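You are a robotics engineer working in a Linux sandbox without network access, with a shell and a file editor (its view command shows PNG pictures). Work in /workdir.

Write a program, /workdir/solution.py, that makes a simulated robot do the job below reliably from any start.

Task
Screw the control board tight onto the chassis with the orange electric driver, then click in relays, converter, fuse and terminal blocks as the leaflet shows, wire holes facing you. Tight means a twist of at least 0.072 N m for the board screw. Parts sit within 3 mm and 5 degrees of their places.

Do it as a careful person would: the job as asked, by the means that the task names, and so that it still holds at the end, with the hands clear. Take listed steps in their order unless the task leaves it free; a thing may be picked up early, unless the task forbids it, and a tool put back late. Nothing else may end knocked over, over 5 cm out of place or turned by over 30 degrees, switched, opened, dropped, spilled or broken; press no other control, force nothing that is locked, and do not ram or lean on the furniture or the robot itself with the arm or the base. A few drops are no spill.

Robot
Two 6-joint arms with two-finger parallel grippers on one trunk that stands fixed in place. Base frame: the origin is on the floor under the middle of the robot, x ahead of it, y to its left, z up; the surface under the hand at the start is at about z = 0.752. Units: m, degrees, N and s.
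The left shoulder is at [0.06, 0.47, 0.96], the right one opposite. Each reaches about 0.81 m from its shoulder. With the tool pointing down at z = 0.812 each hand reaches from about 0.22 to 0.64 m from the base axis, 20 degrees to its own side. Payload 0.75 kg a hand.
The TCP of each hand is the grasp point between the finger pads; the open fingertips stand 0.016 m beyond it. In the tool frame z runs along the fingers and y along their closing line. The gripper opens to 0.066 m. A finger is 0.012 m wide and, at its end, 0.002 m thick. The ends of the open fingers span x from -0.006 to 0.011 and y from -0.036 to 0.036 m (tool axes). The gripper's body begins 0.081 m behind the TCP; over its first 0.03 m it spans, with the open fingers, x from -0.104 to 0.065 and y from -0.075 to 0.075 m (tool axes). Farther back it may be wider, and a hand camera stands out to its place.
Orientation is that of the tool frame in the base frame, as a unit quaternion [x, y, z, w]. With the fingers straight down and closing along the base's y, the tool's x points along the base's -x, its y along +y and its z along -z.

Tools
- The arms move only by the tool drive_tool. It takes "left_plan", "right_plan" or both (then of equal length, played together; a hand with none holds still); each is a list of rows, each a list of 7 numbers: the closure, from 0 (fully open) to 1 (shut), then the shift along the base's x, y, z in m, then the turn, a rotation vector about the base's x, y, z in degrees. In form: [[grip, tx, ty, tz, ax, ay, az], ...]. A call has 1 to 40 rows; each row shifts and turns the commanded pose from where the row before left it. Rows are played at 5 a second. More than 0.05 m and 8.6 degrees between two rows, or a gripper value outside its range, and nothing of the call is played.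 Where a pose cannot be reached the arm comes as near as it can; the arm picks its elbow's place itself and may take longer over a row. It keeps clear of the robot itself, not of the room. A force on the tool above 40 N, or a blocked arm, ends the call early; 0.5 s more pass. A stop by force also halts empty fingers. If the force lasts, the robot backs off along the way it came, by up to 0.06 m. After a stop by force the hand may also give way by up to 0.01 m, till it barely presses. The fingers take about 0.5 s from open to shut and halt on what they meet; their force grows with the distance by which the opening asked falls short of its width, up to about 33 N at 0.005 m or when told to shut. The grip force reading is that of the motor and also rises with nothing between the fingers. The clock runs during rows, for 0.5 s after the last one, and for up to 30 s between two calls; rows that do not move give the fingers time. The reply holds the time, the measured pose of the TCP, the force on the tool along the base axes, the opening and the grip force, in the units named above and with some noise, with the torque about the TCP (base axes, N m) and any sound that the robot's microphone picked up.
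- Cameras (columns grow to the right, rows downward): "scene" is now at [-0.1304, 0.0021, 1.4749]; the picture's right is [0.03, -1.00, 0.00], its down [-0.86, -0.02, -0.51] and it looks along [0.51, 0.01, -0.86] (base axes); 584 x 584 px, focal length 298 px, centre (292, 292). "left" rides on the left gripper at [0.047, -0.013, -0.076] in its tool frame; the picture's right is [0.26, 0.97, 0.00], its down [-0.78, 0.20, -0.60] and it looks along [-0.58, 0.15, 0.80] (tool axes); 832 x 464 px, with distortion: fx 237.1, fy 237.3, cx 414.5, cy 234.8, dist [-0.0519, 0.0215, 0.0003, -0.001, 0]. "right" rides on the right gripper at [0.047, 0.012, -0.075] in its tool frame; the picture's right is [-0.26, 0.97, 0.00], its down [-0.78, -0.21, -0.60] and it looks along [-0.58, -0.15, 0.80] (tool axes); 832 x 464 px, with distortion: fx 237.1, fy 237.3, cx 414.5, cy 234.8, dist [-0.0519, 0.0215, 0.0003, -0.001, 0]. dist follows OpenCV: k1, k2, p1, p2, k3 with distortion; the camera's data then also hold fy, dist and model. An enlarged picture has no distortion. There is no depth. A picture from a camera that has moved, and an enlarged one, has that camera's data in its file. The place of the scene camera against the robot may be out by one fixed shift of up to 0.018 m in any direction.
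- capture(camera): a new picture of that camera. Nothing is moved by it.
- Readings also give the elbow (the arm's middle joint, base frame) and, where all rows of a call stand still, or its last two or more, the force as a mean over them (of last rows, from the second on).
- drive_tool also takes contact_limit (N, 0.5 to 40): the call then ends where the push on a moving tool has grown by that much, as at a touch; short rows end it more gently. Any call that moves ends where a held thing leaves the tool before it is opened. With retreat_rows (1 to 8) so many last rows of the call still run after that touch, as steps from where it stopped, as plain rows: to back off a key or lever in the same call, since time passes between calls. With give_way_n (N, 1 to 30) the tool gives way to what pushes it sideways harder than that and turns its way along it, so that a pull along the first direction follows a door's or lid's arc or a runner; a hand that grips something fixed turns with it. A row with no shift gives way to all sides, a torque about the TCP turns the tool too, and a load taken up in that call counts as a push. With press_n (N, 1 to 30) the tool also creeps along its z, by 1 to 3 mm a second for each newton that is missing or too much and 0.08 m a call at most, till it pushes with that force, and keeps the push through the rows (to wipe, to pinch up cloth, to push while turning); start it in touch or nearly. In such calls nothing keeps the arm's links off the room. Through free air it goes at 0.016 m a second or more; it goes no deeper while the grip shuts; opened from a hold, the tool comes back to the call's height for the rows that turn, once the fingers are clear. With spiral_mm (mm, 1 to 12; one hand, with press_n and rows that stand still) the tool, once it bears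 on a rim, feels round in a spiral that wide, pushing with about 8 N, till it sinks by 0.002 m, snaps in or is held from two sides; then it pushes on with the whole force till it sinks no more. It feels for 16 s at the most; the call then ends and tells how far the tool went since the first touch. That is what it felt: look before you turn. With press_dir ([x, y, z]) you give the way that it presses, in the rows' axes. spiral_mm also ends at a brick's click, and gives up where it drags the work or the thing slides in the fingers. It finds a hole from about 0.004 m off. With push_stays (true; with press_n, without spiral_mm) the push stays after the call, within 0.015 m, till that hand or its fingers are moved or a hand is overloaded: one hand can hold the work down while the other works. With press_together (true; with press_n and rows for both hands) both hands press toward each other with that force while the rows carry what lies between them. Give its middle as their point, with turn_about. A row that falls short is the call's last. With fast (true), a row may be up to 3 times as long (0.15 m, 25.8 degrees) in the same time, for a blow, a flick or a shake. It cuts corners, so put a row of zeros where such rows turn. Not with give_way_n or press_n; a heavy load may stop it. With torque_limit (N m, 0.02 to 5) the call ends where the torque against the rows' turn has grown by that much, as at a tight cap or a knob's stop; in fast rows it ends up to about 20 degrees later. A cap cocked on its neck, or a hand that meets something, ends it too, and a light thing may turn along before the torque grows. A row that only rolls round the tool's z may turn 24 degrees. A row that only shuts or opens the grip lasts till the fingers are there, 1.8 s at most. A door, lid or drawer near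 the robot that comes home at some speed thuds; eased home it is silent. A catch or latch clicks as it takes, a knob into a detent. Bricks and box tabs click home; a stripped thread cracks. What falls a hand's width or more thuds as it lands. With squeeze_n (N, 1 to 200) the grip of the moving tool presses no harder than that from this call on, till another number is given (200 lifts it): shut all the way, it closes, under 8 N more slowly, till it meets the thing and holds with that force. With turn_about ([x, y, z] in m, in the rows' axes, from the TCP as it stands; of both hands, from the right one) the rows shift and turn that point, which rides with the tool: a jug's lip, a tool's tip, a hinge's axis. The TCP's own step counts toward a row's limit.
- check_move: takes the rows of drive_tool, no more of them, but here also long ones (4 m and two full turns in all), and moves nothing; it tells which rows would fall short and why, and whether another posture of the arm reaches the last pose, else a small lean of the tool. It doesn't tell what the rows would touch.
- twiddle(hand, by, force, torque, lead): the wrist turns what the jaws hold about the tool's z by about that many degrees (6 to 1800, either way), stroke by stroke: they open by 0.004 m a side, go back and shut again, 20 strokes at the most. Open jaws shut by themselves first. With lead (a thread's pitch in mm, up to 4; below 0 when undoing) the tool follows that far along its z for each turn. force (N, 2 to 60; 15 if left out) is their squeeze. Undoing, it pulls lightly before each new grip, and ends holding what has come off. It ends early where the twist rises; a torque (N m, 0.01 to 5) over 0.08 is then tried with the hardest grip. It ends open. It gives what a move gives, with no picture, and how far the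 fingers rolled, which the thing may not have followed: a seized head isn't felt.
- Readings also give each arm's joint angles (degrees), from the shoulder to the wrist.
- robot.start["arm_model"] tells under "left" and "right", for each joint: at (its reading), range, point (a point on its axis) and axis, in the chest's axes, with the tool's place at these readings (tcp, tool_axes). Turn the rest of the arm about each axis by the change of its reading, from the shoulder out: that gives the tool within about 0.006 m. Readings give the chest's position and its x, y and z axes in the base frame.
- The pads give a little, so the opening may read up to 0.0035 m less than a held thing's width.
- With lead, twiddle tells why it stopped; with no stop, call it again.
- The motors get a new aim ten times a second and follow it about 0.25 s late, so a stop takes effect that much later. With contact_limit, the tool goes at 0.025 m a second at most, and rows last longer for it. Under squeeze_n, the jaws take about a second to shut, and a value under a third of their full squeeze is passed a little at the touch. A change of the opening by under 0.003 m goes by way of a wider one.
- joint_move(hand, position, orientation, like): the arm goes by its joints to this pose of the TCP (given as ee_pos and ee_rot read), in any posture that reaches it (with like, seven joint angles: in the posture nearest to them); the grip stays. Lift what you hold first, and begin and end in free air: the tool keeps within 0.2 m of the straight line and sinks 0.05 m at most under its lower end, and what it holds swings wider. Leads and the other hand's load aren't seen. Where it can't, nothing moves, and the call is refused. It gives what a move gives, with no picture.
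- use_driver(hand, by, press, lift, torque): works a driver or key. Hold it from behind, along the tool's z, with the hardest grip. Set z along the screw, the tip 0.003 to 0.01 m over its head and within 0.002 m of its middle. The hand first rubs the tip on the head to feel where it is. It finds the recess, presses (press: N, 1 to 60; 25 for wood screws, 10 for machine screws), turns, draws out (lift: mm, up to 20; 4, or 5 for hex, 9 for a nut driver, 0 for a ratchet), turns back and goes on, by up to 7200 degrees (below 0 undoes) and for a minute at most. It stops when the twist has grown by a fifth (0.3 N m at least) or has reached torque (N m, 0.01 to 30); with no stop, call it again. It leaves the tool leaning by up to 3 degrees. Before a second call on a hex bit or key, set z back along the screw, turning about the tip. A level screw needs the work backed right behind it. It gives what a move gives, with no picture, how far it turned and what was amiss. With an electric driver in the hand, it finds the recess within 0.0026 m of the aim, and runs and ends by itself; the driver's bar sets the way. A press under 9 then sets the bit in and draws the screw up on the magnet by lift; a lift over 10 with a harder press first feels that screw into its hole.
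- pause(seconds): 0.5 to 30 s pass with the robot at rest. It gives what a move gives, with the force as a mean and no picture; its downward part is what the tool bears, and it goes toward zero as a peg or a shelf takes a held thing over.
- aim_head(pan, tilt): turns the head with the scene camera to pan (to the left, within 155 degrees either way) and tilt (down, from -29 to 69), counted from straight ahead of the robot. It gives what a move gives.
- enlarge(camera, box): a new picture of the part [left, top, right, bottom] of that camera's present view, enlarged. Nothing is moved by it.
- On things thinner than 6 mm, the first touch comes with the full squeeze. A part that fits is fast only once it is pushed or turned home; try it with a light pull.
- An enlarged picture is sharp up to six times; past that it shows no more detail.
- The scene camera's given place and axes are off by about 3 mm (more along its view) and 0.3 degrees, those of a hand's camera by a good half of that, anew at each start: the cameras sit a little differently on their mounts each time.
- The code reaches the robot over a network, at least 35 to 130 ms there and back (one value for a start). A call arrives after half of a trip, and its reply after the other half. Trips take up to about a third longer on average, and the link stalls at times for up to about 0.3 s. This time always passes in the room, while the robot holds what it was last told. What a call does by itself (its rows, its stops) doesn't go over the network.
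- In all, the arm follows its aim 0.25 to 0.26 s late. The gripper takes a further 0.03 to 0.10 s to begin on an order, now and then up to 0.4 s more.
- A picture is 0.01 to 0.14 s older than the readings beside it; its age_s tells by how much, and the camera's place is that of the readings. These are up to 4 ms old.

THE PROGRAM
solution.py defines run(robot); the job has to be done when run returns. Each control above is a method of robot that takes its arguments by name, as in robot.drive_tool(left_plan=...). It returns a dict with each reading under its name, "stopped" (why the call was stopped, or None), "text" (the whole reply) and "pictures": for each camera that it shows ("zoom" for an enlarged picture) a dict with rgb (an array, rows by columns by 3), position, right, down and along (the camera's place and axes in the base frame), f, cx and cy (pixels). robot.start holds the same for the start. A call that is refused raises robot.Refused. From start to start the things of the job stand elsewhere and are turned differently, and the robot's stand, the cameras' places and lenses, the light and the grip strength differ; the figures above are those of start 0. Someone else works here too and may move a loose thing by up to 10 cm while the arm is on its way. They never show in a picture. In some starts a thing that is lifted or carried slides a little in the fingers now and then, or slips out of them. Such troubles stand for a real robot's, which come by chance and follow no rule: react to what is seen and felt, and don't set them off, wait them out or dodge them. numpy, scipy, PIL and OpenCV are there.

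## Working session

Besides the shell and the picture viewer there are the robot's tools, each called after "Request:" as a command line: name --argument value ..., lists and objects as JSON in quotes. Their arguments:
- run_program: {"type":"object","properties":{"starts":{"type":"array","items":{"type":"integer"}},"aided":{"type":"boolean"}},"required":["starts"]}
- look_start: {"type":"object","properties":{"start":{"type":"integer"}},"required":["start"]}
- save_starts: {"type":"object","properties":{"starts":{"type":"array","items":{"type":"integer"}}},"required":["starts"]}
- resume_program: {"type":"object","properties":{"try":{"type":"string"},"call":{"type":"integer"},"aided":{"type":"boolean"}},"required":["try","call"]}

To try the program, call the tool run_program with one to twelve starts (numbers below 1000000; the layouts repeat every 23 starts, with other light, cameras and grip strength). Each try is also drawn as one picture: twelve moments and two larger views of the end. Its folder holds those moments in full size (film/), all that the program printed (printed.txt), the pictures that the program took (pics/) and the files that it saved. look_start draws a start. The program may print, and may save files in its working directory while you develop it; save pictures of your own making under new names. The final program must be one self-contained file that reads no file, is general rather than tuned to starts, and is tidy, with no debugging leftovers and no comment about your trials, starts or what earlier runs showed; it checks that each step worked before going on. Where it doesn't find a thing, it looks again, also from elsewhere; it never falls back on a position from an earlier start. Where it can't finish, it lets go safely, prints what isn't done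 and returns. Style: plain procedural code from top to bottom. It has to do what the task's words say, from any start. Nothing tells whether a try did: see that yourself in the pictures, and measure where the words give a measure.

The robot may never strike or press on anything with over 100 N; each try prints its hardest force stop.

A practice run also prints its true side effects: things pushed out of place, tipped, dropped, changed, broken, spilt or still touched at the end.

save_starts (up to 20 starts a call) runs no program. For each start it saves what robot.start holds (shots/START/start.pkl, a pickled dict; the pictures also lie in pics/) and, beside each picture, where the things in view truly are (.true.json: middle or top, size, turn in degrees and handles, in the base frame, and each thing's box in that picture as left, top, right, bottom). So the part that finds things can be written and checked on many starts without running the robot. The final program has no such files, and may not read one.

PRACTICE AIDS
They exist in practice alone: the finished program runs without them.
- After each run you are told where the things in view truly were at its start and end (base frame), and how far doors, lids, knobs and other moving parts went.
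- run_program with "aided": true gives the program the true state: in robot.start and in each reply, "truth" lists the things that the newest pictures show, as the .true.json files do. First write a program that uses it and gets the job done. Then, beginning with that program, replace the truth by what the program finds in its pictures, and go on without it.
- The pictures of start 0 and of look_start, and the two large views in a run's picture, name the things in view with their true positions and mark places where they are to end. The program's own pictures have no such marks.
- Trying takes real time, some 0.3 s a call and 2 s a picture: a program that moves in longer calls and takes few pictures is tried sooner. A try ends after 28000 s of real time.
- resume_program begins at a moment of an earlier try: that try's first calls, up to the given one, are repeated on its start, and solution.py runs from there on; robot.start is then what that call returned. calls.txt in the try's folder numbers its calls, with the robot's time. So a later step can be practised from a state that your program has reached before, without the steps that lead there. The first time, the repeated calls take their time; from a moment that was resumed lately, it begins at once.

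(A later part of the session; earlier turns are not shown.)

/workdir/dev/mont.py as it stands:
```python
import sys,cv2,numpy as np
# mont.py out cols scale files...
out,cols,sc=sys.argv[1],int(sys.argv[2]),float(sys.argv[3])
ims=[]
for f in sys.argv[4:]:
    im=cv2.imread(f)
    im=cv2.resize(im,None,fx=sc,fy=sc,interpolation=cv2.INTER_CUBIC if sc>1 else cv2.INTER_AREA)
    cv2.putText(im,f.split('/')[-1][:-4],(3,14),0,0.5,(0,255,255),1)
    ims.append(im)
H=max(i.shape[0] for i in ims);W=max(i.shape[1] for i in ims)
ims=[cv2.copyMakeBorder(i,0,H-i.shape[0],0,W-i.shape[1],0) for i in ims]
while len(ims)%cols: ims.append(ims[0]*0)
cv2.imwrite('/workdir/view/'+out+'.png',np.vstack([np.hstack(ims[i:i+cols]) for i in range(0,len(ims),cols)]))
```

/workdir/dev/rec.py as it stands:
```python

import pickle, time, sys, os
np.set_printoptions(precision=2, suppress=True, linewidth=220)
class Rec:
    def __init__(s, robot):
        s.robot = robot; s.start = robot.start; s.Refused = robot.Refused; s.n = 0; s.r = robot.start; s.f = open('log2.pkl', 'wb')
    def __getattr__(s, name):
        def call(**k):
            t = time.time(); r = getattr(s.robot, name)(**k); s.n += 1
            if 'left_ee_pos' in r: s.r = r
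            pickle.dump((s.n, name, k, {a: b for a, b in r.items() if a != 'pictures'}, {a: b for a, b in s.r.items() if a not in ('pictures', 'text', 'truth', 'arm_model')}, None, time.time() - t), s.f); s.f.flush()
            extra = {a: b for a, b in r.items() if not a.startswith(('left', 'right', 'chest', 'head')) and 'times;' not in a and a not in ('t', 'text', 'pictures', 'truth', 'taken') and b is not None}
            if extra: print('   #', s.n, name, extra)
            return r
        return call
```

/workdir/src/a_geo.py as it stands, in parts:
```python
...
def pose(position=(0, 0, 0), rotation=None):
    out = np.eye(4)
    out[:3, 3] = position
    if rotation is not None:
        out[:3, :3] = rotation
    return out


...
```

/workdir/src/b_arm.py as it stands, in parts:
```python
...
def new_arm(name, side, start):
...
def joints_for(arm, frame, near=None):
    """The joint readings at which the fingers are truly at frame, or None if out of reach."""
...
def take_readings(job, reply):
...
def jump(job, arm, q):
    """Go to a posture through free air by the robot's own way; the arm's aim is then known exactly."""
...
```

```bash
cd /workdir && cat shots/0/pics/000_scene.true.json | python3 -c "
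import json,sys
d=json.load(sys.stdin)
print(type(d))
for t in (d if isinstance(d,list) else d.get('things',d)): print(t)
"; ls shots/0 shots/0/pics
```

```text
<class 'dict'>
{'name': 'control board', 'centre': [0.374, 0.239, 0.775], 'size': [0.22, 0.15, 0.03], 'yaw': -86.0, 'tilt': 0, 'foot_top_z': [0.76, 0.79], 'box': [176, 244, 256, 289]}
{'name': 'board screw', 'centre': [0.487, -0.31, 0.75], 'size': [0.009, 0.009, 0.02], 'yaw': 18.0, 'tilt': 0, 'foot_top_z': [0.74, 0.76]}
{'name': 'board screw', 'centre': [0.313, -0.168, 0.75], 'size': [0.009, 0.009, 0.02], 'yaw': 0.0, 'tilt': 0, 'foot_top_z': [0.74, 0.76]}
{'name': 'board screw', 'centre': [0.329, -0.235, 0.75], 'size': [0.009, 0.009, 0.02], 'yaw': 98.0, 'tilt': 0, 'foot_top_z': [0.74, 0.76]}
{'name': 'board screw', 'centre': [0.499, -0.431, 0.75], 'size': [0.009, 0.009, 0.02], 'yaw': 150.0, 'tilt': 0, 'foot_top_z': [0.74, 0.76]}
{'name': 'blue relay', 'centre': [0.425, 0.432, 0.757], 'size': [0.021, 0.028, 0.035], 'yaw': 49.0, 'tilt': 0, 'foot_top_z': [0.74, 0.775], 'box': [149, 243, 165, 259]}
{'name': 'yellow relay', 'centre': [0.588, 0.327, 0.761], 'size': [0.021, 0.028, 0.035], 'yaw': -63.0, 'tilt': 0, 'foot_top_z': [0.744, 0.779], 'box': [196, 205, 207, 219]}
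{'name': 'yellow relay', 'centre': [0.499, 0.501, 0.757], 'size': [0.021, 0.028, 0.035], 'yaw': -95.0, 'tilt': 0, 'foot_top_z': [0.74, 0.775], 'box': [135, 225, 149, 239]}
{'name': 'blue relay', 'centre': [0.273, -0.005, 0.757], 'size': [0.021, 0.028, 0.035], 'yaw': 63.0, 'tilt': 0, 'foot_top_z': [0.74, 0.775], 'box': [295, 290, 307, 307]}
{'name': 'white converter', 'centre': [0.594, 0.108, 0.749], 'size': [0.04, 0.025, 0.018], 'yaw': 131.0, 'tilt': 0, 'foot_top_z': [0.74, 0.758], 'box': [261, 208, 275, 221]}
{'name': 'red fuse carrier', 'centre': [0.702, 0.248, 0.753], 'size': [0.028, 0.012, 0.026], 'yaw': -32.0, 'tilt': 0, 'foot_top_z': [0.74, 0.766], 'box': [227, 185, 235, 196]}
{'name': 'grey terminal block', 'centre': [0.561, -0.081, 0.751], 'size': [0.026, 0.014, 0.022], 'yaw': -171.0, 'tilt': 0, 'foot_top_z': [0.74, 0.762], 'box': [323, 217, 329, 227]}
{'name': 'green terminal block', 'centre': [0.376, -0.221, 0.751], 'size': [0.04, 0.014, 0.022], 'yaw': 4.0, 'tilt': 0, 'foot_top_z': [0.74, 0.762], 'box': [371, 263, 380, 278]}
{'name': 'orange terminal block', 'centre': [0.589, -0.192, 0.751], 'size': [0.02, 0.014, 0.022], 'yaw': -65.0, 'tilt': 0, 'foot_top_z': [0.74, 0.762], 'box': [355, 213, 364, 222]}
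{'name': 'control chassis', 'centre': [0.43, -0.05, 0.765], 'size': [0.25, 0.17, 0.027], 'yaw': -90.0, 'tilt': 0, 'foot_top_z': [0.752, 0.779], 'box': [273, 230, 361, 279]}
{'name': 'electric cross screwdriver', 'centre': [0.574, -0.338, 0.899], 'size': [0.042, 0.042, 0.134], 'yaw': -90.0, 'tilt': 0, 'foot_top_z': [0.832, 0.966], 'box': [409, 159, 439, 204]}
shots/0:
pics
start.pkl

shots/0/pics:
000_left.json
000_left.png
000_left.true.json
000_right.json
000_right.png
000_right.true.json
000_scene.json
000_scene.png
000_scene.true.json
```

```bash
cd /workdir && python3 dev/mont.py a 3 1 runs/007_start0/pics/005_scene.png runs/007_start0/pics/00{6,7,8,9}_zoom.png runs/007_start0/pics/010_zoom.png; python3 dev/all.py
```

```text
0 B(37,24,y-86) s(49,-31) s(31,-17) s(33,-24) s(50,-43) bR(42,43) yR(59,33) yR(50,50) bR(27,-0) conv(59,11) fuse(70,25) gyT(56,-8) gnT(38,-22) oT(59,-19) C(43,-5,y-90) D(57,-34,y-90)
1 B(45,30,y-102) s(38,-9) s(46,-41) s(37,6) s(44,-44) bR(69,12) yR(40,1) yR(75,31) bR(61,49) conv(63,35) fuse(54,50) gyT(45,-24) gnT(51,-21) oT(37,-14) C(53,0,y-90) {'name': 'terminal tray', 'centre': [0.516, -0.271, 0.744], 'size': [0.23, 0.08, 0.009], 'yaw': -90.0, 'tilt': 0, 'foot_top_z': [0.74, 0.749], 'box': [320, 321, 381, 340]}
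2 B(35,36,y-96) s(39,-28,T81) s(26,-1) s(57,-7) bR(57,47) yR(51,42) yR(57,25) bR(60,-0) conv(42,64) fuse(60,18) gyT(30,-5) gnT(30,-38) oT(36,-11) C(43,10,y-90) D(57,-19,y-90) {'name': 'way bar (green end pushed in: it drives in; red: o', 'centre': [0.569, -0.187, 0.848], 'moves': 'slides', 'axis': [-1.0, 0.0, -0.01], 'now': 0.005, 'shut_open': [-0.005, 0.005]}
3 B(39,32,y-92) s(29,10) s(40,-49) s(30,-36) s(39,-43) bR(60,32) yR(63,9) yR(46,46) bR(55,36) conv(70,19) fuse(59,52) gyT(33,-5) gnT(55,-38) oT(51,-18) D(62,-29,y-90) {'name': 'way bar (green end pushed in: it drives in; red: o', 'centre': [0.619, -0.288, 0.848], 'moves': 'slides', 'axis': [-1.0, 0.0, -0.01], 'now': 0.005, 'shut_open': [-0.005, 0.005]}
4 B(35,29,y-86) s(57,-23) s(42,-47) s(37,-25) s(56,-15) bR(63,-1) yR(28,0) yR(56,23) bR(29,12) conv(65,23) fuse(51,29) gyT(39,-52) gnT(29,-19) oT(48,-52) C(43,-5,y-90) D(57,-34,y-90)
5 B(36,33,y-87) s(37,-46) s(60,-13) s(40,-45) bR(57,20) yR(46,50) yR(58,50) bR(72,40) conv(57,35) fuse(65,6) gyT(36,-17) gnT(34,-8) C(48,0,y-90) {'name': 'relay tray', 'centre': [0.573, 0.313, 0.744], 'size': [0.26, 0.125, 0.009], 'yaw': -93.0, 'tilt': 0, 'foot_top_z': [0.74, 0.749], 'box': [181, 235, 249, 260]} {'name': 'terminal tray', 'centre': [0.474, -0.295, 0.744], 'size': [0.23, 0.08, 0.009], 'yaw': -88.0, 'tilt': 0, 'foot_top_z': [0.74, 0.749], 'box': [336, 257, 398, 275]} D(62,-29,y-90)
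6 B(46,23,y-97) s(36,-51) s(40,-22) s(36,-20) s(39,-13) bR(66,32) yR(38,-4) yR(65,24) bR(61,38) conv(51,41) fuse(67,17) gyT(55,-56) gnT(43,-42) oT(45,-24) C(53,-5,y-90) {'name': 'terminal tray', 'centre': [0.515, -0.37, 0.744], 'size': [0.23, 0.08, 0.009], 'yaw': -90.0, 'tilt': 0, 'foot_top_z': [0.74, 0.749], 'box': [342, 317, 406, 340]}
7 B(37,36,y-91) s(29,-34) s(42,-24) s(31,-6) s(29,-38) bR(58,10) yR(30,21) yR(50,28) bR(47,57) conv(64,37) fuse(56,39) gyT(40,-41) gnT(51,-13) oT(42,-15) C(43,5,y-90) D(57,-24,y-90)
8 B(36,26,y-90) s(35,12) s(26,-6) s(27,-3) bR(56,-10) yR(65,23) yR(56,20) bR(59,-3) conv(47,43) fuse(42,12) gyT(51,-39) gnT(46,-32) oT(43,-56) C(43,-5,y-90) {'name': 'relay tray', 'centre': [0.535, 0.27, 0.744], 'size': [0.26, 0.125, 0.009], 'yaw': -90.0, 'tilt': 0, 'foot_top_z': [0.74, 0.749], 'box': [151, 258, 236, 292]} D(57,-34,y-90)
9 B(42,41,y-90) s(35,25) s(36,-1) bR(62,19) yR(30,35) yR(43,27) bR(58,51) conv(65,39) fuse(47,55) gyT(34,-26) gnT(36,-32) oT(39,-40) C(48,10,y-90) D(62,-19,y-90) {'name': 'terminal tray', 'centre': [0.465, -0.22, 0.744], 'size': [0.23, 0.08, 0.009], 'yaw': -90.0, 'tilt': 0, 'foot_top_z': [0.74, 0.749], 'box': [348, 297, 426, 324]} {'name': 'way bar (green end pushed in: it drives in; red: o', 'centre': [0.619, -0.187, 0.848], 'moves': 'slides', 'axis': [-1.0, 0.0, -0.01], 'now': 0.005, 'shut_open': [-0.005, 0.005]}
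10 B(40,30,y-94) s(42,-17) s(34,-11) bR(50,52) yR(63,26) yR(55,30) bR(62,38) conv(73,34) fuse(44,48) gyT(39,-30) gnT(58,-17) oT(55,-26) C(48,0,y-90) {'name': 'relay tray', 'centre': [0.585, 0.32, 0.744], 'size': [0.26, 0.125, 0.009], 'yaw': -90.0, 'tilt': 0, 'foot_top_z': [0.74, 0.749], 'box': [185, 261, 250, 284]} D(62,-29,y-90) {'name': 'terminal tray', 'centre': [0.465, -0.32, 0.744], 'size': [0.23, 0.08, 0.009], 'yaw': -90.0, 'tilt': 0, 'foot_top_z': [0.74, 0.749], 'box': [342, 286, 403, 303]}
11 B(38,39,y-93) s(62,2) s(43,-8) s(34,-34) s(60,-0,T13) bR(73,50) yR(56,43) yR(56,51) bR(57,56) conv(63,10) fuse(67,44) gyT(34,3) gnT(54,-24) oT(62,-11) {'name': 'terminal tray', 'centre': [0.465, -0.22, 0.744], 'size': [0.23, 0.08, 0.009], 'yaw': -90.0, 'tilt': 0, 'foot_top_z': [0.74, 0.749], 'box': [345, 338, 422, 366]} D(62,-19,y-90)
12 B(32,16,y-90) s(45,-46) s(26,-31) s(30,-33) s(35,-41) bR(66,18) yR(59,-13) yR(58,-2) bR(68,25) conv(39,30) fuse(57,-9) gyT(29,-55) gnT(56,-23) oT(38,-33) D(57,-44,y-90) {'name': 'way bar (green end pushed in: it drives in; red: o', 'centre': [0.569, -0.438, 0.848], 'moves': 'slides', 'axis': [-1.0, 0.0, -0.01], 'now': 0.005, 'shut_open': [-0.005, 0.005]}
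13 B(37,45,y-89) s(51,-28) s(40,-32) s(26,-24) s(32,-6) bR(56,61) yR(55,45) yR(57,40) bR(48,59) conv(55,34) fuse(66,46) gyT(32,-27) gnT(49,-18) oT(49,-36) C(43,10,y-90) D(57,-19,y-90)
14 B(34,28,y-91) s(26,-15) s(40,-52) s(53,-21) s(42,-33) bR(62,14) yR(57,-6) yR(74,29) bR(55,29) conv(47,46) fuse(46,12) gyT(36,-37) gnT(57,-17) oT(34,-22) {'name': 'relay tray', 'centre': [0.52, 0.272, 0.744], 'size': [0.26, 0.125, 0.009], 'yaw': -90.0, 'tilt': 0, 'foot_top_z': [0.74, 0.749], 'box': [164, 269, 245, 299]} C(43,-5,y-90)
15 B(39,33,y-100) s(36,-48) s(45,-27) s(40,-29) s(54,-39) bR(50,50) yR(55,23) yR(68,34) bR(60,38) conv(74,39) fuse(62,1) gyT(34,-14) gnT(34,-38) oT(40,-22) C(48,0,y-90) D(62,-29,y-90)
16 B(39,29,y-81) s(44,-29) s(32,-20) s(30,-8) bR(42,46) yR(61,12) yR(71,40) bR(71,26) conv(57,36) fuse(61,-4) gyT(42,-17) gnT(54,-31) oT(32,-37) C(48,0,y-90) {'name': 'relay tray', 'centre': [0.577, 0.31, 0.744], 'size': [0.26, 0.125, 0.009], 'yaw': -89.0, 'tilt': 0, 'foot_top_z': [0.74, 0.749], 'box': [178, 210, 252, 236]} D(62,-29,y-90)
17 B(40,36,y-75) s(36,-37) s(54,-24) bR(63,8) yR(60,30) yR(46,56) bR(61,55) conv(58,39) fuse(64,18) gyT(63,3) gnT(55,-33) oT(32,-31) C(48,5,y-90) {'name': 'relay tray', 'centre': [0.611, 0.361, 0.744], 'size': [0.26, 0.125, 0.009], 'yaw': -99.0, 'tilt': 0, 'foot_top_z': [0.74, 0.749], 'box': [206, 288, 269, 318]} D(62,-24,y-90) {'name': 'terminal tray', 'centre': [0.456, -0.279, 0.744], 'size': [0.23, 0.08, 0.009], 'yaw': -93.0, 'tilt': 0, 'foot_top_z': [0.74, 0.749], 'box': [358, 333, 424, 361]}
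18 B(36,31,y-78) s(46,-44) s(54,-18) s(48,-26) s(30,-40) bR(27,14) yR(57,25) yR(59,50) bR(71,29) conv(58,9) fuse(61,-1) gyT(50,-33) gnT(57,-10) oT(50,-41) C(43,0,y-90) D(57,-29,y-90)
19 B(41,45,y-87) s(35,-5) s(36,-2) s(42,-11) s(57,-7) bR(52,64) yR(74,39) yR(60,42) bR(56,51) conv(64,20) fuse(34,17) gyT(36,-28) gnT(48,-39) oT(55,-34) {'name': 'relay tray', 'centre': [0.585, 0.42, 0.744], 'size': [0.26, 0.125, 0.009], 'yaw': -90.0, 'tilt': 0, 'foot_top_z': [0.74, 0.749], 'box': [176, 276, 246, 303]} C(48,10,y-90)
20 B(42,31,y-91) s(60,-18) s(40,-39) s(30,-28) bR(60,40) yR(61,22) yR(60,53) bR(75,33) conv(68,45) fuse(57,17) gyT(35,-12) gnT(40,-31) oT(36,-16) C(48,0,y-90) D(62,-29,y-90) {'name': 'terminal tray', 'centre': [0.465, -0.32, 0.744], 'size': [0.23, 0.08, 0.009], 'yaw': -90.0, 'tilt': 0, 'foot_top_z': [0.74, 0.749], 'box': [360, 281, 439, 303]}
21 B(35,18,y-92) s(56,-22) s(29,-61) s(29,-28) s(48,-33) bR(56,-4) yR(62,-15) yR(59,31) bR(63,8) conv(50,20) fuse(29,-2) gyT(27,-51) gnT(61,-25) oT(34,-54) {'name': 'relay tray', 'centre': [0.513, 0.142, 0.744], 'size': [0.26, 0.125, 0.009], 'yaw': -94.0, 'tilt': 0, 'foot_top_z': [0.74, 0.749], 'box': [169, 241, 241, 277]} C(43,-15,y-90)
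22 B(42,31,y-93) s(31,-25) s(48,-17) bR(33,14) yR(61,34) yR(60,40) bR(75,25) conv(70,38) fuse(32,-1) gyT(34,-38) gnT(63,-16) oT(48,-39) {'name': 'relay tray', 'centre': [0.588, 0.308, 0.744], 'size': [0.26, 0.125, 0.009], 'yaw': -89.0, 'tilt': 0, 'foot_top_z': [0.74, 0.749], 'box': [178, 281, 254, 307]} C(48,0,y-90) D(62,-29,y-90)
```

View /workdir/view/a.png

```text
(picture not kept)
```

```bash
cd /workdir && cat runs/007_start0/pics/012_zoom.json; echo; cat runs/007_start0/pics/000_left.json; echo; cat runs/007_start0/pics/005_scene.json; echo; cat dev/ba.py; cat runs/009_start0/out.txt | head -70; python3 - <<'E'
import json,collections
C=collections.Counter()
for s in range(23):
    seen=set()
    for c in ['scene','left','right']:
        for t in json.load(open(f'shots/{s}/pics/000_{c}.true.json'))['things']:
            k=(t['name'],tuple(t['centre']))
            if k in seen or 'foot_top_z' not in t: continue
            seen.add(k);C[(t['name'],t['foot_top_z'][0])]+=1
print(sorted(C.items()))
E
```

```text
{"position": [0.2353, 0.6095, 1.1712], "right": [-0.2532, 0.9674, -0.0023], "down": [0.7857, 0.207, 0.5829], "along": [0.5644, 0.1457, -0.8125], "f": 228.4, "cx": 413.6, "cy": 233.3, "age_s": 0.037}
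{"position": [0.2517, 0.1771, 1.1618], "right": [-0.2537, 0.9671, 0.0148], "down": [0.7824, 0.1962, 0.5911], "along": [0.5688, 0.1616, -0.8065], "f": 237.1, "cx": 414.5, "cy": 234.8, "fy": 237.3, "dist": [-0.0519, 0.0215, 0.0003, -0.001, 0], "model": "radial", "age_s": 0.029}
{"position": [-0.1183, -0.0001, 1.4885], "right": [-0.0008, -1.0, 0.0], "down": [-0.7653, 0.0006, -0.6436], "along": [0.6436, -0.0005, -0.7653], "f": 297.6, "cx": 292.0, "cy": 292.0, "age_s": 0.022}
import sys;sys.path.insert(0,'/workdir/dev')
from util import *
exec(open('/workdir/dev/hooks0.py').read());exec(open('/workdir/dev/models0.py').read())
def joined(*pairs):
    E=[];S=[]
    for m,T in pairs:
        e=m['edges'].copy();e[:,AT]=carry(T,e[:,AT])
        for s in (ALONG,INWARD,FACE_A,FACE_B): e[:,s]=e[:,s]@T[:3,:3].T
        E.append(e);S+=placed(m['solids'],T)
    return {'edges':np.vstack(E),'solids':S}
TR={'007_start0':([0.374,0.239,0.7616],4,[0.43,-0.05,0.752]),'007_start18':([0.357,0.31,0.7616],12,[0.43,0,0.752])}
if __name__=='__main__':
  out={};ims=[]
  for run,(b,yaw,c) in TR.items():
    M=joined((board_model(BP),upright(b,yaw)),(chassis_model(CP),pose(c)))
    for i,p in enumerate(loadrun(run)):
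        if i<14 and i not in (1,2,3,4): continue
        pic=topic(p);t=time.time();eye=pic['frame'][:3,3]
        if p['cam']=='scene':
            r=fit([pic],M,np.eye(4),spread(5,0.3),(16,10,6,4,3),centre=np.array(c))
        else:
            ctr=np.array(p['r'][p['cam']+'_ee_pos'])
            g=np.radians(np.arange(-7.5,7.6,1.5));F=[np.eye(4)]+[nudged(np.eye(4),np.r_[0,0,0,pic['frame'][:3,:3]@[x,y,z]],eye) for x in g for y in g for z in g[1::2]]
            s=rank_frames(pic,M,F,6)
            r=max((fit([pic],M,F[k],spread(8,4),(14,10,8,6,4,3,3),centre=ctr,prior=np.eye(4)) for k in np.argsort(-s)[:4]),key=lambda r:r['hits'])
            e=twist_between(np.eye(4),inverse(r['frame']),ctr)
            if i%4==0: print(run,i,p['cam'],r['hits'],'%.2f'%r['share'],(e[:3]*1000).round(1),np.degrees(e[3:]).round(2),'%.2fs'%(time.time()-t))
        out[run,i]=r
        if i in(14,15,44): ims.append(draw(pic,M,r['frame']))
  print(np.round([r['share'] for r in out.values()],2))
  pickle.dump(out,open('/workdir/dev/fits.pkl','wb'));show('a',ims,2)
[0.42, 0.14, 0.84] [-42.93  34.55  82.1    0.    63.35 -42.93] 1 rms by iteration
[[0.6  0.67 0.74 0.99 0.91]
 [0.88 0.76 0.37 1.17 1.28]
 [0.67 0.6  0.92 1.15 1.31]]
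[0.42, 0.14, 0.84] [-42.27  34.62  81.41   0.    63.97 -42.27] 3 rms by iteration
[[0.42 0.58 0.69 0.6  0.61]
 [1.56 0.64 0.83 0.89 0.89]
 [0.87 0.74 1.38 1.19 1.45]]
[0.5, 0.09, 0.84] [-41.13  55.12  42.54   0.    82.34 -41.13] 1 rms by iteration
[[1.04 0.55 0.94 0.47 0.56]
 [0.64 0.38 0.93 0.71 0.72]
 [0.27 0.9  1.27 0.32 0.66]]
[0.5, 0.09, 0.84] [-41.37  54.02  44.64   0.    81.33 -41.37] 3 rms by iteration
[[1.06 0.62 0.72 0.8  0.86]
 [0.81 0.99 0.64 0.79 0.76]
 [0.77 1.45 1.89 1.6  1.68]]
0 [[-0.23 -0.48 -0.18  0.04  0.28  0.58  0.28 -0.02]
 [-0.07 -0.96 -0.4  -0.18 -0.05  0.23 -0.13  0.02]
 [ 0.07  0.12  0.12  0.04 -0.02 -0.02 -0.02 -0.02]]
2 [[-0.31 -0.04 -0.17 -0.07  0.18  0.19 -0.04 -0.15]
 [-0.55 -0.18 -0.54  1.34  1.02  0.04  1.26  0.51]
 [-0.36  0.22 -0.21 -0.42 -0.47 -0.75 -0.69 -0.49]]
3 [[-0.33 -0.4  -0.01 -0.12  0.1   0.07 -0.23 -0.21]
 [ 0.17 -0.08 -0.07 -0.    0.13  0.21  0.09 -0.06]
 [-0.03  0.2   0.29 -0.12 -0.2  -0.53 -0.53 -0.21]]
4 [[1.62 1.46 1.53 1.78 1.79 1.98 1.73 1.54]
 [3.07 3.31 2.6  3.47 3.2  4.21 3.32 3.99]
 [1.87 1.96 1.78 1.78 1.54 1.48 1.48 1.54]]
1 [[-0.57 -0.82 -0.52 -0.27 -0.14  0.11 -0.18 -0.63]
 [-9.51 -9.54 -8.74 -8.66 -7.87 -6.34 -9.2  -9.73]
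 [-1.77 -1.77 -1.73 -1.72 -1.84 -1.85 -1.88 -2.08]]
[(('blue relay', 0.74), 33), (('blue relay', 0.744), 13), (('board screw', 0.739), 1), (('board screw', 0.74), 71), (('board screw', 0.744), 7), (('control board', 0.76), 23), (('control chassis', 0.752), 20), (('electric cross screwdriver', 0.832), 18), (('green terminal block', 0.74), 22), (('green terminal block', 0.744), 1), (('grey terminal block', 0.74), 23), (('orange terminal block', 0.74), 20), (('orange terminal block', 0.744), 2), (('red fuse carrier', 0.74), 20), (('red fuse carrier', 0.744), 3), (('relay tray', 0.74), 9), (('terminal tray', 0.74), 8), (('white converter', 0.74), 16), (('white converter', 0.744), 7), (('yellow relay', 0.74), 27), (('yellow relay', 0.744), 19)]
```

```bash
cd /workdir && cat > dev/e5.py <<'E'

def run(robot):
    sys.stdout=open('out.txt','w',buffering=1)
    job={'robot':robot,'arms':[new_arm('left',1,robot.start),new_arm('right',-1,robot.start)]}
    take_readings(job,robot.start)
    DOWN=np.diag([-1.,1,-1])
    for a in job['arms']:
        jump(job,a,joints_for(a,pose([0.28,0.62*a['side'],1.1],DOWN)))
    robot.aim_head(pan=0,tilt=50)
    r=robot.capture(camera='scene');p=r['pictures']['scene']
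    R=np.c_[p['right'],p['down'],p['along']]
    P=np.array([[0.2,0.7,0.74],[0.2,-0.7,0.74],[0.95,0,1.02]]);L=(P-p['position'])@R
    uv=np.clip(L[:,:2]/L[:,2:]*p['f']+292,0,584);lo,hi=uv.min(0),uv.max(0)
    s=round(584*p['f']/1400);n=np.minimum(np.ceil((hi-lo)/s),584//s).astype(int)
    o=np.clip(np.round((lo+hi-n*s)/2),0,584-n*s)
    T=[[robot.enlarge(camera='scene',box=[o[0]+i*s,o[1]+j*s,o[0]+i*s+s,o[1]+j*s+s])['pictures']['zoom'] for i in range(n[0])] for j in range(n[1])]
    print(s,n,o,[(t['f'],t['cx'],t['cy']) for t in T[0]])
    big=dict(T[0][0],rgb=np.vstack([np.hstack([t['rgb'] for t in row]) for row in T]))
    pickle.dump({'wide':p,'big':big,'truth':r['truth'],'truth0':robot.start['truth']},open('pano.pkl','wb'))
    robot.aim_head(pan=150,tilt=-20)
E
cat src/a_geo.py src/b_arm.py dev/rec.py dev/e5.py > solution.py
```

```text
(no output)
```

Request:
run_program --starts '[1,2,6,11,12,17,23,44]' --aided true

```text
start 1: the program ran to its end; ended at 10 s after 15 calls; force stops 0; side effects: none; picture: runs/010_start1/film.png
truly, at the start (base frame, m): control board middle [0.448, 0.295, 0.775], turned -102.0 degrees; board screw middle [0.377, -0.092, 0.75], turned 133.0 degrees; board screw middle [0.458, -0.408, 0.75], turned 139.0 degrees; board screw middle [0.368, 0.062, 0.75], turned 137.0 degrees; board screw middle [0.44, -0.443, 0.75], turned 134.0 degrees; blue relay middle [0.688, 0.117, 0.757], turned 98.0 degrees; yellow relay middle [0.398, 0.012, 0.757], turned -17.0 degrees; yellow relay middle [0.75, 0.306, 0.757], turned -28.0 degrees; blue relay middle [0.614, 0.486, 0.757], turned 141.0 degrees; white converter middle [0.626, 0.346, 0.753], turned 25.0 degrees; red fuse carrier middle [0.535, 0.497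, 0.753], turned 112.0 degrees; grey terminal block middle [0.45, -0.238, 0.751], turned -22.0 degrees; green terminal block middle [0.507, -0.213, 0.755], turned -118.0 degrees; orange terminal block middle [0.366, -0.14, 0.751], turned 171.0 degrees; control chassis middle [0.53, 0.0, 0.765], turned -90.0 degrees; terminal tray middle [0.516, -0.271, 0.744], turned -90.0 degrees
truly, at the end (base frame, m): control board middle [0.448, 0.295, 0.775], turned -102.0 degrees; board screw middle [0.377, -0.092, 0.75], turned 133.0 degrees; board screw middle [0.368, 0.062, 0.75], turned 137.0 degrees; blue relay middle [0.688, 0.117, 0.757], turned 98.0 degrees; yellow relay middle [0.398, 0.012, 0.757], turned -17.0 degrees; yellow relay middle [0.75, 0.306, 0.757], turned -28.0 degrees; blue relay middle [0.614, 0.486, 0.757], turned 141.0 degrees; white converter middle [0.626, 0.346, 0.753], turned 25.0 degrees; grey terminal block middle [0.45, -0.238, 0.751], turned -22.0 degrees; green terminal block middle [0.507, -0.213, 0.755], turned -118.0 degrees; orange terminal block middle [0.366, -0.14, 0.751], turned 171.0 degrees

start 2: the program ran to its end; ended at 11 s after 15 calls; force stops 0; side effects: none; picture: runs/010_start2/film.png
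truly, at the start (base frame, m): control board middle [0.351, 0.364, 0.775], turned -96.0 degrees; board screw middle [0.389, -0.276, 0.747], turned 98.0 degrees; board screw middle [0.262, -0.013, 0.75], turned 18.0 degrees; board screw middle [0.574, -0.07, 0.75], turned -171.0 degrees; blue relay middle [0.57, 0.473, 0.761], turned 161.0 degrees; yellow relay middle [0.51, 0.415, 0.761], turned 159.0 degrees; yellow relay middle [0.566, 0.252, 0.757], turned 103.0 degrees; blue relay middle [0.597, -0.001, 0.757], turned -41.0 degrees; white converter middle [0.425, 0.638, 0.749], turned -74.0 degrees; red fuse carrier middle [0.605, 0.175, 0.753], turned 163.0 degrees; grey terminal block middle [0.302, -0.048, 0.751], turned 101.0 degrees; green terminal block middle [0.296, -0.378, 0.751], turned 133.0 degrees; orange terminal block middle [0.359, -0.106, 0.751], turned -35.0 degrees; control chassis middle [0.43, 0.1, 0.765], turned -90.0 degrees; electric cross screwdriver middle [0.574, -0.187, 0.899], turned -90.0 degrees; way bar (green end pushed in: it drives in; red: o middle [0.569, -0.187, 0.848], slid to 0.005 (shut -0.005, open 0.005)
truly, at the end (base frame, m): control board middle [0.351, 0.364, 0.775], turned -96.0 degrees; board screw middle [0.389, -0.276, 0.747], turned 98.0 degrees; blue relay middle [0.57, 0.473, 0.761], turned 161.0 degrees; yellow relay middle [0.51, 0.415, 0.761], turned 159.0 degrees; yellow relay middle [0.566, 0.252, 0.757], turned 103.0 degrees; white converter middle [0.425, 0.638, 0.749], turned -74.0 degrees; grey terminal block middle [0.302, -0.048, 0.751], turned 101.0 degrees; green terminal block middle [0.296, -0.378, 0.751], turned 133.0 degrees; orange terminal block middle [0.359, -0.106, 0.751], turned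 -35.0 degrees
truly, parts that move: way bar (green end pushed in: it drives in; red: o slides from -5 (shut) to 5 (open) mm: 5 at the start, 5 to 5 on the way, 5 at the end

start 6: the program ran to its end; ended at 11 s after 15 calls; force stops 0; side effects: none; picture: runs/010_start6/film.png
truly, at the start (base frame, m): control board middle [0.465, 0.232, 0.775], turned -97.0 degrees; board screw middle [0.364, -0.508, 0.75], turned 18.0 degrees; board screw middle [0.405, -0.221, 0.75], turned 98.0 degrees; board screw middle [0.359, -0.195, 0.75], turned -163.0 degrees; board screw middle [0.394, -0.13, 0.75], turned 165.0 degrees; blue relay middle [0.658, 0.322, 0.761], turned -52.0 degrees; yellow relay middle [0.382, -0.035, 0.757], turned 12.0 degrees; yellow relay middle [0.653, 0.243, 0.761], turned -70.0 degrees; blue relay middle [0.609, 0.379, 0.761], turned 96.0 degrees; white converter middle [0.509, 0.414, 0.749], turned 178.0 degrees; red fuse carrier middle [0.673, 0.171, 0.757], turned -134.0 degrees; grey terminal block middle [0.546, -0.56, 0.751], turned 161.0 degrees; green terminal block middle [0.434, -0.425, 0.751], turned 116.0 degrees; orange terminal block middle [0.451, -0.245, 0.751], turned -78.0 degrees; control chassis middle [0.53, -0.05, 0.765], turned -90.0 degrees; terminal tray middle [0.515, -0.37, 0.744], turned -90.0 degrees
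truly, at the end (base frame, m): control board middle [0.465, 0.232, 0.775], turned -97.0 degrees; board screw middle [0.364, -0.508, 0.75], turned 18.0 degrees; board screw middle [0.405, -0.221, 0.75], turned 98.0 degrees; board screw middle [0.359, -0.195, 0.75], turned -163.0 degrees; board screw middle [0.394, -0.13, 0.75], turned 165.0 degrees; blue relay middle [0.658, 0.322, 0.761], turned -52.0 degrees; yellow relay middle [0.382, -0.035, 0.757], turned 12.0 degrees; yellow relay middle [0.653, 0.243, 0.761], turned -70.0 degrees; blue relay middle [0.609, 0.379, 0.761], turned 96.0 degrees; red fuse carrier middle [0.673, 0.171, 0.757], turned -134.0 degrees; grey terminal block middle [0.546, -0.56, 0.751], turned 161.0 degrees; green terminal block middle [0.434, -0.425, 0.751], turned 116.0 degrees; orange terminal block middle [0.451, -0.245, 0.751], turned -78.0 degrees

start 11: the program ran to its end; ended at 9 s after 13 calls; force stops 0; side effects: none; picture: runs/010_start11/film.png
truly, at the start (base frame, m): control board middle [0.384, 0.392, 0.775], turned -93.0 degrees; board screw middle [0.624, 0.02, 0.75], turned -70.0 degrees; board screw middle [0.43, -0.08, 0.75], turned 51.0 degrees; board screw middle [0.339, -0.335, 0.75], turned -23.0 degrees; board screw middle [0.597, -0.001, 0.75], turned -52.0 degrees; blue relay middle [0.733, 0.499, 0.757], turned 124.0 degrees; yellow relay middle [0.565, 0.426, 0.761], turned 53.0 degrees; yellow relay middle [0.559, 0.509, 0.761], turned 5.0 degrees; blue relay middle [0.566, 0.56, 0.761], turned 159.0 degrees; white converter middle [0.632, 0.105, 0.749], turned -67.0 degrees; red fuse carrier middle [0.672, 0.436, 0.753], turned -132.0 degrees; grey terminal block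 middle [0.341, 0.027, 0.751], turned -31.0 degrees; green terminal block middle [0.542, -0.235, 0.751], turned -127.0 degrees; orange terminal block middle [0.615, -0.108, 0.751], turned -174.0 degrees; terminal tray middle [0.465, -0.22, 0.744], turned -90.0 degrees; electric cross screwdriver middle [0.624, -0.188, 0.899], turned -90.0 degrees
truly, at the end (base frame, m): control board middle [0.384, 0.392, 0.775], turned -93.0 degrees; board screw middle [0.43, -0.08, 0.75], turned 51.0 degrees; board screw middle [0.339, -0.335, 0.75], turned -23.0 degrees; blue relay middle [0.733, 0.499, 0.757], turned 124.0 degrees; yellow relay middle [0.565, 0.426, 0.761], turned 53.0 degrees; red fuse carrier middle [0.672, 0.436, 0.753], turned -132.0 degrees; grey terminal block middle [0.341, 0.027, 0.751], turned -31.0 degrees; green terminal block middle [0.542, -0.235, 0.751], turned -127.0 degrees; orange terminal block middle [0.615, -0.108, 0.751], turned -174.0 degrees

start 12: the program ran to its end; ended at 10 s after 15 calls; force stops 0; side effects: none; picture: runs/010_start12/film.png
truly, at the start (base frame, m): control board middle [0.324, 0.156, 0.775], turned -90.0 degrees; board screw middle [0.449, -0.457, 0.754], turned -175.0 degrees; board screw middle [0.263, -0.307, 0.75], turned 47.0 degrees; board screw middle [0.303, -0.331, 0.75], turned -49.0 degrees; board screw middle [0.351, -0.407, 0.75], turned 173.0 degrees; blue relay middle [0.66, 0.176, 0.757], turned 56.0 degrees; yellow relay middle [0.592, -0.132, 0.757], turned -14.0 degrees; yellow relay middle [0.585, -0.017, 0.757], turned -170.0 degrees; blue relay middle [0.68, 0.254, 0.757], turned 161.0 degrees; white converter middle [0.388, 0.305, 0.749], turned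 127.0 degrees; red fuse carrier middle [0.571, -0.087, 0.753], turned -159.0 degrees; grey terminal block middle [0.292, -0.547, 0.751], turned -149.0 degrees; green terminal block middle [0.563, -0.233, 0.751], turned 109.0 degrees; orange terminal block middle [0.38, -0.327, 0.751], turned 24.0 degrees; electric cross screwdriver middle [0.574, -0.438, 0.899], turned -90.0 degrees; way bar (green end pushed in: it drives in; red: o middle [0.569, -0.438, 0.848], slid to 0.005 (shut -0.005, open 0.005)
truly, at the end (base frame, m): control board middle [0.324, 0.156, 0.775], turned -90.0 degrees; board screw middle [0.449, -0.457, 0.754], turned -175.0 degrees; board screw middle [0.263, -0.307, 0.75], turned 47.0 degrees; board screw middle [0.303, -0.331, 0.75], turned -49.0 degrees; board screw middle [0.351, -0.407, 0.75], turned 173.0 degrees; blue relay middle [0.66, 0.176, 0.757], turned 56.0 degrees; yellow relay middle [0.585, -0.017, 0.757], turned -170.0 degrees; blue relay middle [0.68, 0.254, 0.757], turned 161.0 degrees; white converter middle [0.388, 0.305, 0.749], turned 127.0 degrees; grey terminal block middle [0.292, -0.547, 0.751], turned -149.0 degrees; orange terminal block middle [0.38, -0.327, 0.751], turned 24.0 degrees; cross screwdriver middle [0.575, -0.524, 0.841], turned -90.0 degrees; terminal tray middle [0.446, -0.44, 0.744], turned -78.0 degrees
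truly, parts that move: way bar (green end pushed in: it drives in; red: o slides from -5 (shut) to 5 (open) mm: 5 at the start, 5 to 5 on the way, 5 at the end

start 17: the program ran to its end; ended at 10 s after 15 calls; force stops 0; side effects: none; picture: runs/010_start17/film.png
truly, at the start (base frame, m): control board middle [0.401, 0.355, 0.775], turned -75.0 degrees; board screw middle [0.356, -0.368, 0.75], turned -115.0 degrees; board screw middle [0.541, -0.235, 0.75], turned 124.0 degrees; blue relay middle [0.631, 0.078, 0.757], turned 20.0 degrees; yellow relay middle [0.602, 0.299, 0.761], turned 173.0 degrees; yellow relay middle [0.459, 0.557, 0.757], turned -83.0 degrees; blue relay middle [0.612, 0.55, 0.757], turned 130.0 degrees; white converter middle [0.58, 0.386, 0.753], turned 98.0 degrees; red fuse carrier middle [0.637, 0.18, 0.753], turned -104.0 degrees; grey terminal block middle [0.633, 0.031, 0.751], turned 113.0 degrees; green terminal block middle [0.548, -0.329, 0.751], turned -142.0 degrees; orange terminal block middle [0.315, -0.309, 0.751], turned 104.0 degrees; control chassis middle [0.48, 0.05, 0.765], turned -90.0 degrees; relay tray middle [0.611, 0.361, 0.744], turned -99.0 degrees; electric cross screwdriver middle [0.624, -0.238, 0.899], turned -90.0 degrees; terminal tray middle [0.456, -0.279, 0.744], turned -93.0 degrees
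truly, at the end (base frame, m): control board middle [0.401, 0.355, 0.775], turned -75.0 degrees; board screw middle [0.356, -0.368, 0.75], turned -115.0 degrees; board screw middle [0.458, -0.337, 0.754], turned 156.0 degrees; yellow relay middle [0.602, 0.299, 0.761], turned 173.0 degrees; yellow relay middle [0.459, 0.557, 0.757], turned -83.0 degrees; white converter middle [0.58, 0.386, 0.753], turned 98.0 degrees; red fuse carrier middle [0.637, 0.18, 0.753], turned -104.0 degrees; orange terminal block middle [0.315, -0.309, 0.751], turned 104.0 degrees
truly, parts that move: way bar (green end pushed in: it drives in; red: o slides from -5 (shut) to 5 (open) mm: 5 at the start, 5 to 5 on the way, 5 at the end

start 23: the program ran to its end; ended at 11 s after 15 calls; force stops 0; side effects: none; picture: runs/010_start23/film.png
truly, at the start (base frame, m): control board middle [0.374, 0.239, 0.775], turned -86.0 degrees; board screw middle [0.487, -0.31, 0.75], turned 18.0 degrees; board screw middle [0.313, -0.168, 0.75], turned 0.0 degrees; board screw middle [0.329, -0.235, 0.75], turned 98.0 degrees; blue relay middle [0.425, 0.432, 0.757], turned 49.0 degrees; yellow relay middle [0.588, 0.327, 0.761], turned -63.0 degrees; yellow relay middle [0.499, 0.501, 0.757], turned -95.0 degrees; blue relay middle [0.273, -0.005, 0.757], turned 63.0 degrees; white converter middle [0.594, 0.108, 0.749], turned 131.0 degrees; red fuse carrier middle [0.702, 0.248, 0.753], turned -32.0 degrees; grey terminal block middle [0.561, -0.081, 0.751], turned -171.0 degrees; green terminal block middle [0.376, -0.221, 0.751], turned 4.0 degrees; orange terminal block middle [0.589, -0.192, 0.751], turned -65.0 degrees; control chassis middle [0.43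, -0.05, 0.765], turned -90.0 degrees; electric cross screwdriver middle [0.574, -0.338, 0.899], turned -90.0 degrees; relay tray middle [0.55, 0.295, 0.744], turned -89.0 degrees
truly, at the end (base frame, m): control board middle [0.374, 0.239, 0.775], turned -86.0 degrees; board screw middle [0.487, -0.31, 0.75], turned 18.0 degrees; board screw middle [0.313, -0.168, 0.75], turned 0.0 degrees; board screw middle [0.329, -0.235, 0.75], turned 98.0 degrees; blue relay middle [0.425, 0.432, 0.757], turned 49.0 degrees; yellow relay middle [0.588, 0.327, 0.761], turned -63.0 degrees; yellow relay middle [0.499, 0.501, 0.757], turned -95.0 degrees; white converter middle [0.594, 0.108, 0.749], turned 131.0 degrees; red fuse carrier middle [0.702, 0.248, 0.753], turned -32.0 degrees; green terminal block middle [0.376, -0.221, 0.751], turned 4.0 degrees

start 44: the program ran to its end; ended at 9 s after 13 calls; force stops 0; side effects: none; picture: runs/010_start44/film.png
truly, at the start (base frame, m): control board middle [0.347, 0.181, 0.775], turned -92.0 degrees; board screw middle [0.556, -0.222, 0.75], turned 173.0 degrees; board screw middle [0.287, -0.614, 0.75], turned -37.0 degrees; board screw middle [0.29, -0.283, 0.75], turned -136.0 degrees; board screw middle [0.483, -0.327, 0.75], turned -36.0 degrees; blue relay middle [0.56, -0.045, 0.757], turned 179.0 degrees; yellow relay middle [0.616, -0.146, 0.757], turned -172.0 degrees; yellow relay middle [0.588, 0.307, 0.757], turned -172.0 degrees; blue relay middle [0.633, 0.08, 0.757], turned 7.0 degrees; white converter middle [0.499, 0.2, 0.753], turned -34.0 degrees; red fuse carrier middle [0.292, -0.017, 0.753], turned 6.0 degrees; grey terminal block middle [0.274, -0.511, 0.751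], turned -12.0 degrees; green terminal block middle [0.61, -0.248, 0.751], turned -33.0 degrees; orange terminal block middle [0.341, -0.538, 0.751], turned 129.0 degrees; control chassis middle [0.43, -0.15, 0.765], turned -90.0 degrees; electric cross screwdriver middle [0.574, -0.437, 0.899], turned -90.0 degrees
truly, at the end (base frame, m): control board middle [0.347, 0.181, 0.775], turned -92.0 degrees; board screw middle [0.287, -0.614, 0.75], turned -37.0 degrees; board screw middle [0.29, -0.283, 0.75], turned -136.0 degrees; board screw middle [0.483, -0.327, 0.75], turned -36.0 degrees; blue relay middle [0.56, -0.045, 0.757], turned 179.0 degrees; blue relay middle [0.633, 0.08, 0.757], turned 7.0 degrees; white converter middle [0.499, 0.2, 0.753], turned -34.0 degrees; red fuse carrier middle [0.292, -0.017, 0.753], turned 6.0 degrees; grey terminal block middle [0.274, -0.511, 0.751], turned -12.0 degrees; orange terminal block middle [0.341, -0.538, 0.751], turned 129.0 degrees; cross screwdriver middle [0.575, -0.524, 0.841], turned -90.0 degrees; terminal tray middle [0.415, -0.47, 0.744], turned -90.0 degrees
```

```bash
cd /workdir && cat runs/010_start1/out.txt runs/010_start44/out.txt && python3 - <<'E'
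import pickle,cv2,numpy as np,glob
ims=[]
for s in (1,2,6,11,12,17,23,44):
    d=pickle.load(open(f'runs/010_start{s}/pano.pkl','rb'));p=d['big']
    T={t['name']:t for t in d['truth']+d['truth0']}
    print(s,p['rgb'].shape,[ (k,T[k]['centre'],T[k]['yaw'],T[k]['tilt']) for k in T if 'leaf' in k or 'plate' in k or 'holder' in k or 'stand' in k], sum(t['name']=='board screw' for t in d['truth']))
    c=np.array(T['control board']['centre'])+[0.08,-0.31,0] if 'control chassis' not in T else np.array(T['control chassis']['centre'])
    R=np.c_[p['right'],p['down'],p['along']];L=(c+[0.34,0.04,0.1]-p['position'])@R
    u,v=(L[:2]/L[2]*p['f']+[p['cx'],p['cy']]).astype(int)
    im=cv2.copyMakeBorder(p['rgb'][:,:,::-1],300,300,0,0,0)[v+300-200:v+300+230,u-330:u+330]
    ims.append(im)
    if s==11: cv2.imwrite('view/b.jpg',cv2.resize(p['rgb'][:,:,::-1],None,fx=0.8,fy=0.8,interpolation=cv2.INTER_AREA))
ims.append(ims[0]*0)
cv2.imwrite('view/a.jpg',np.vstack([np.hstack(ims[i:i+3]) for i in (0,3,6)]))
E
```

```text
102 [5 2] [ 37. 167.] [(1399.3, 1460.0, 715.7), (1399.3, 876.0, 715.7), (1399.3, 292.0, 715.7), (1399.3, -292.0, 715.7), (1399.3, -876.0, 715.7)]
118 [4 2] [ 56. 148.] [(1403.7, 1168.0, 712.7), (1403.7, 584.0, 712.7), (1403.7, 0.0, 712.7), (1403.7, -584.0, 712.7)]
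1 (1168, 2920, 3) [] 4
2 (1168, 2920, 3) [] 3
6 (1168, 2920, 3) [] 4
11 (1168, 2336, 3) [] 4
12 (1168, 2920, 3) [] 4
17 (1168, 2920, 3) [] 2
23 (1168, 2920, 3) [] 3
44 (1168, 2336, 3) [] 4
```

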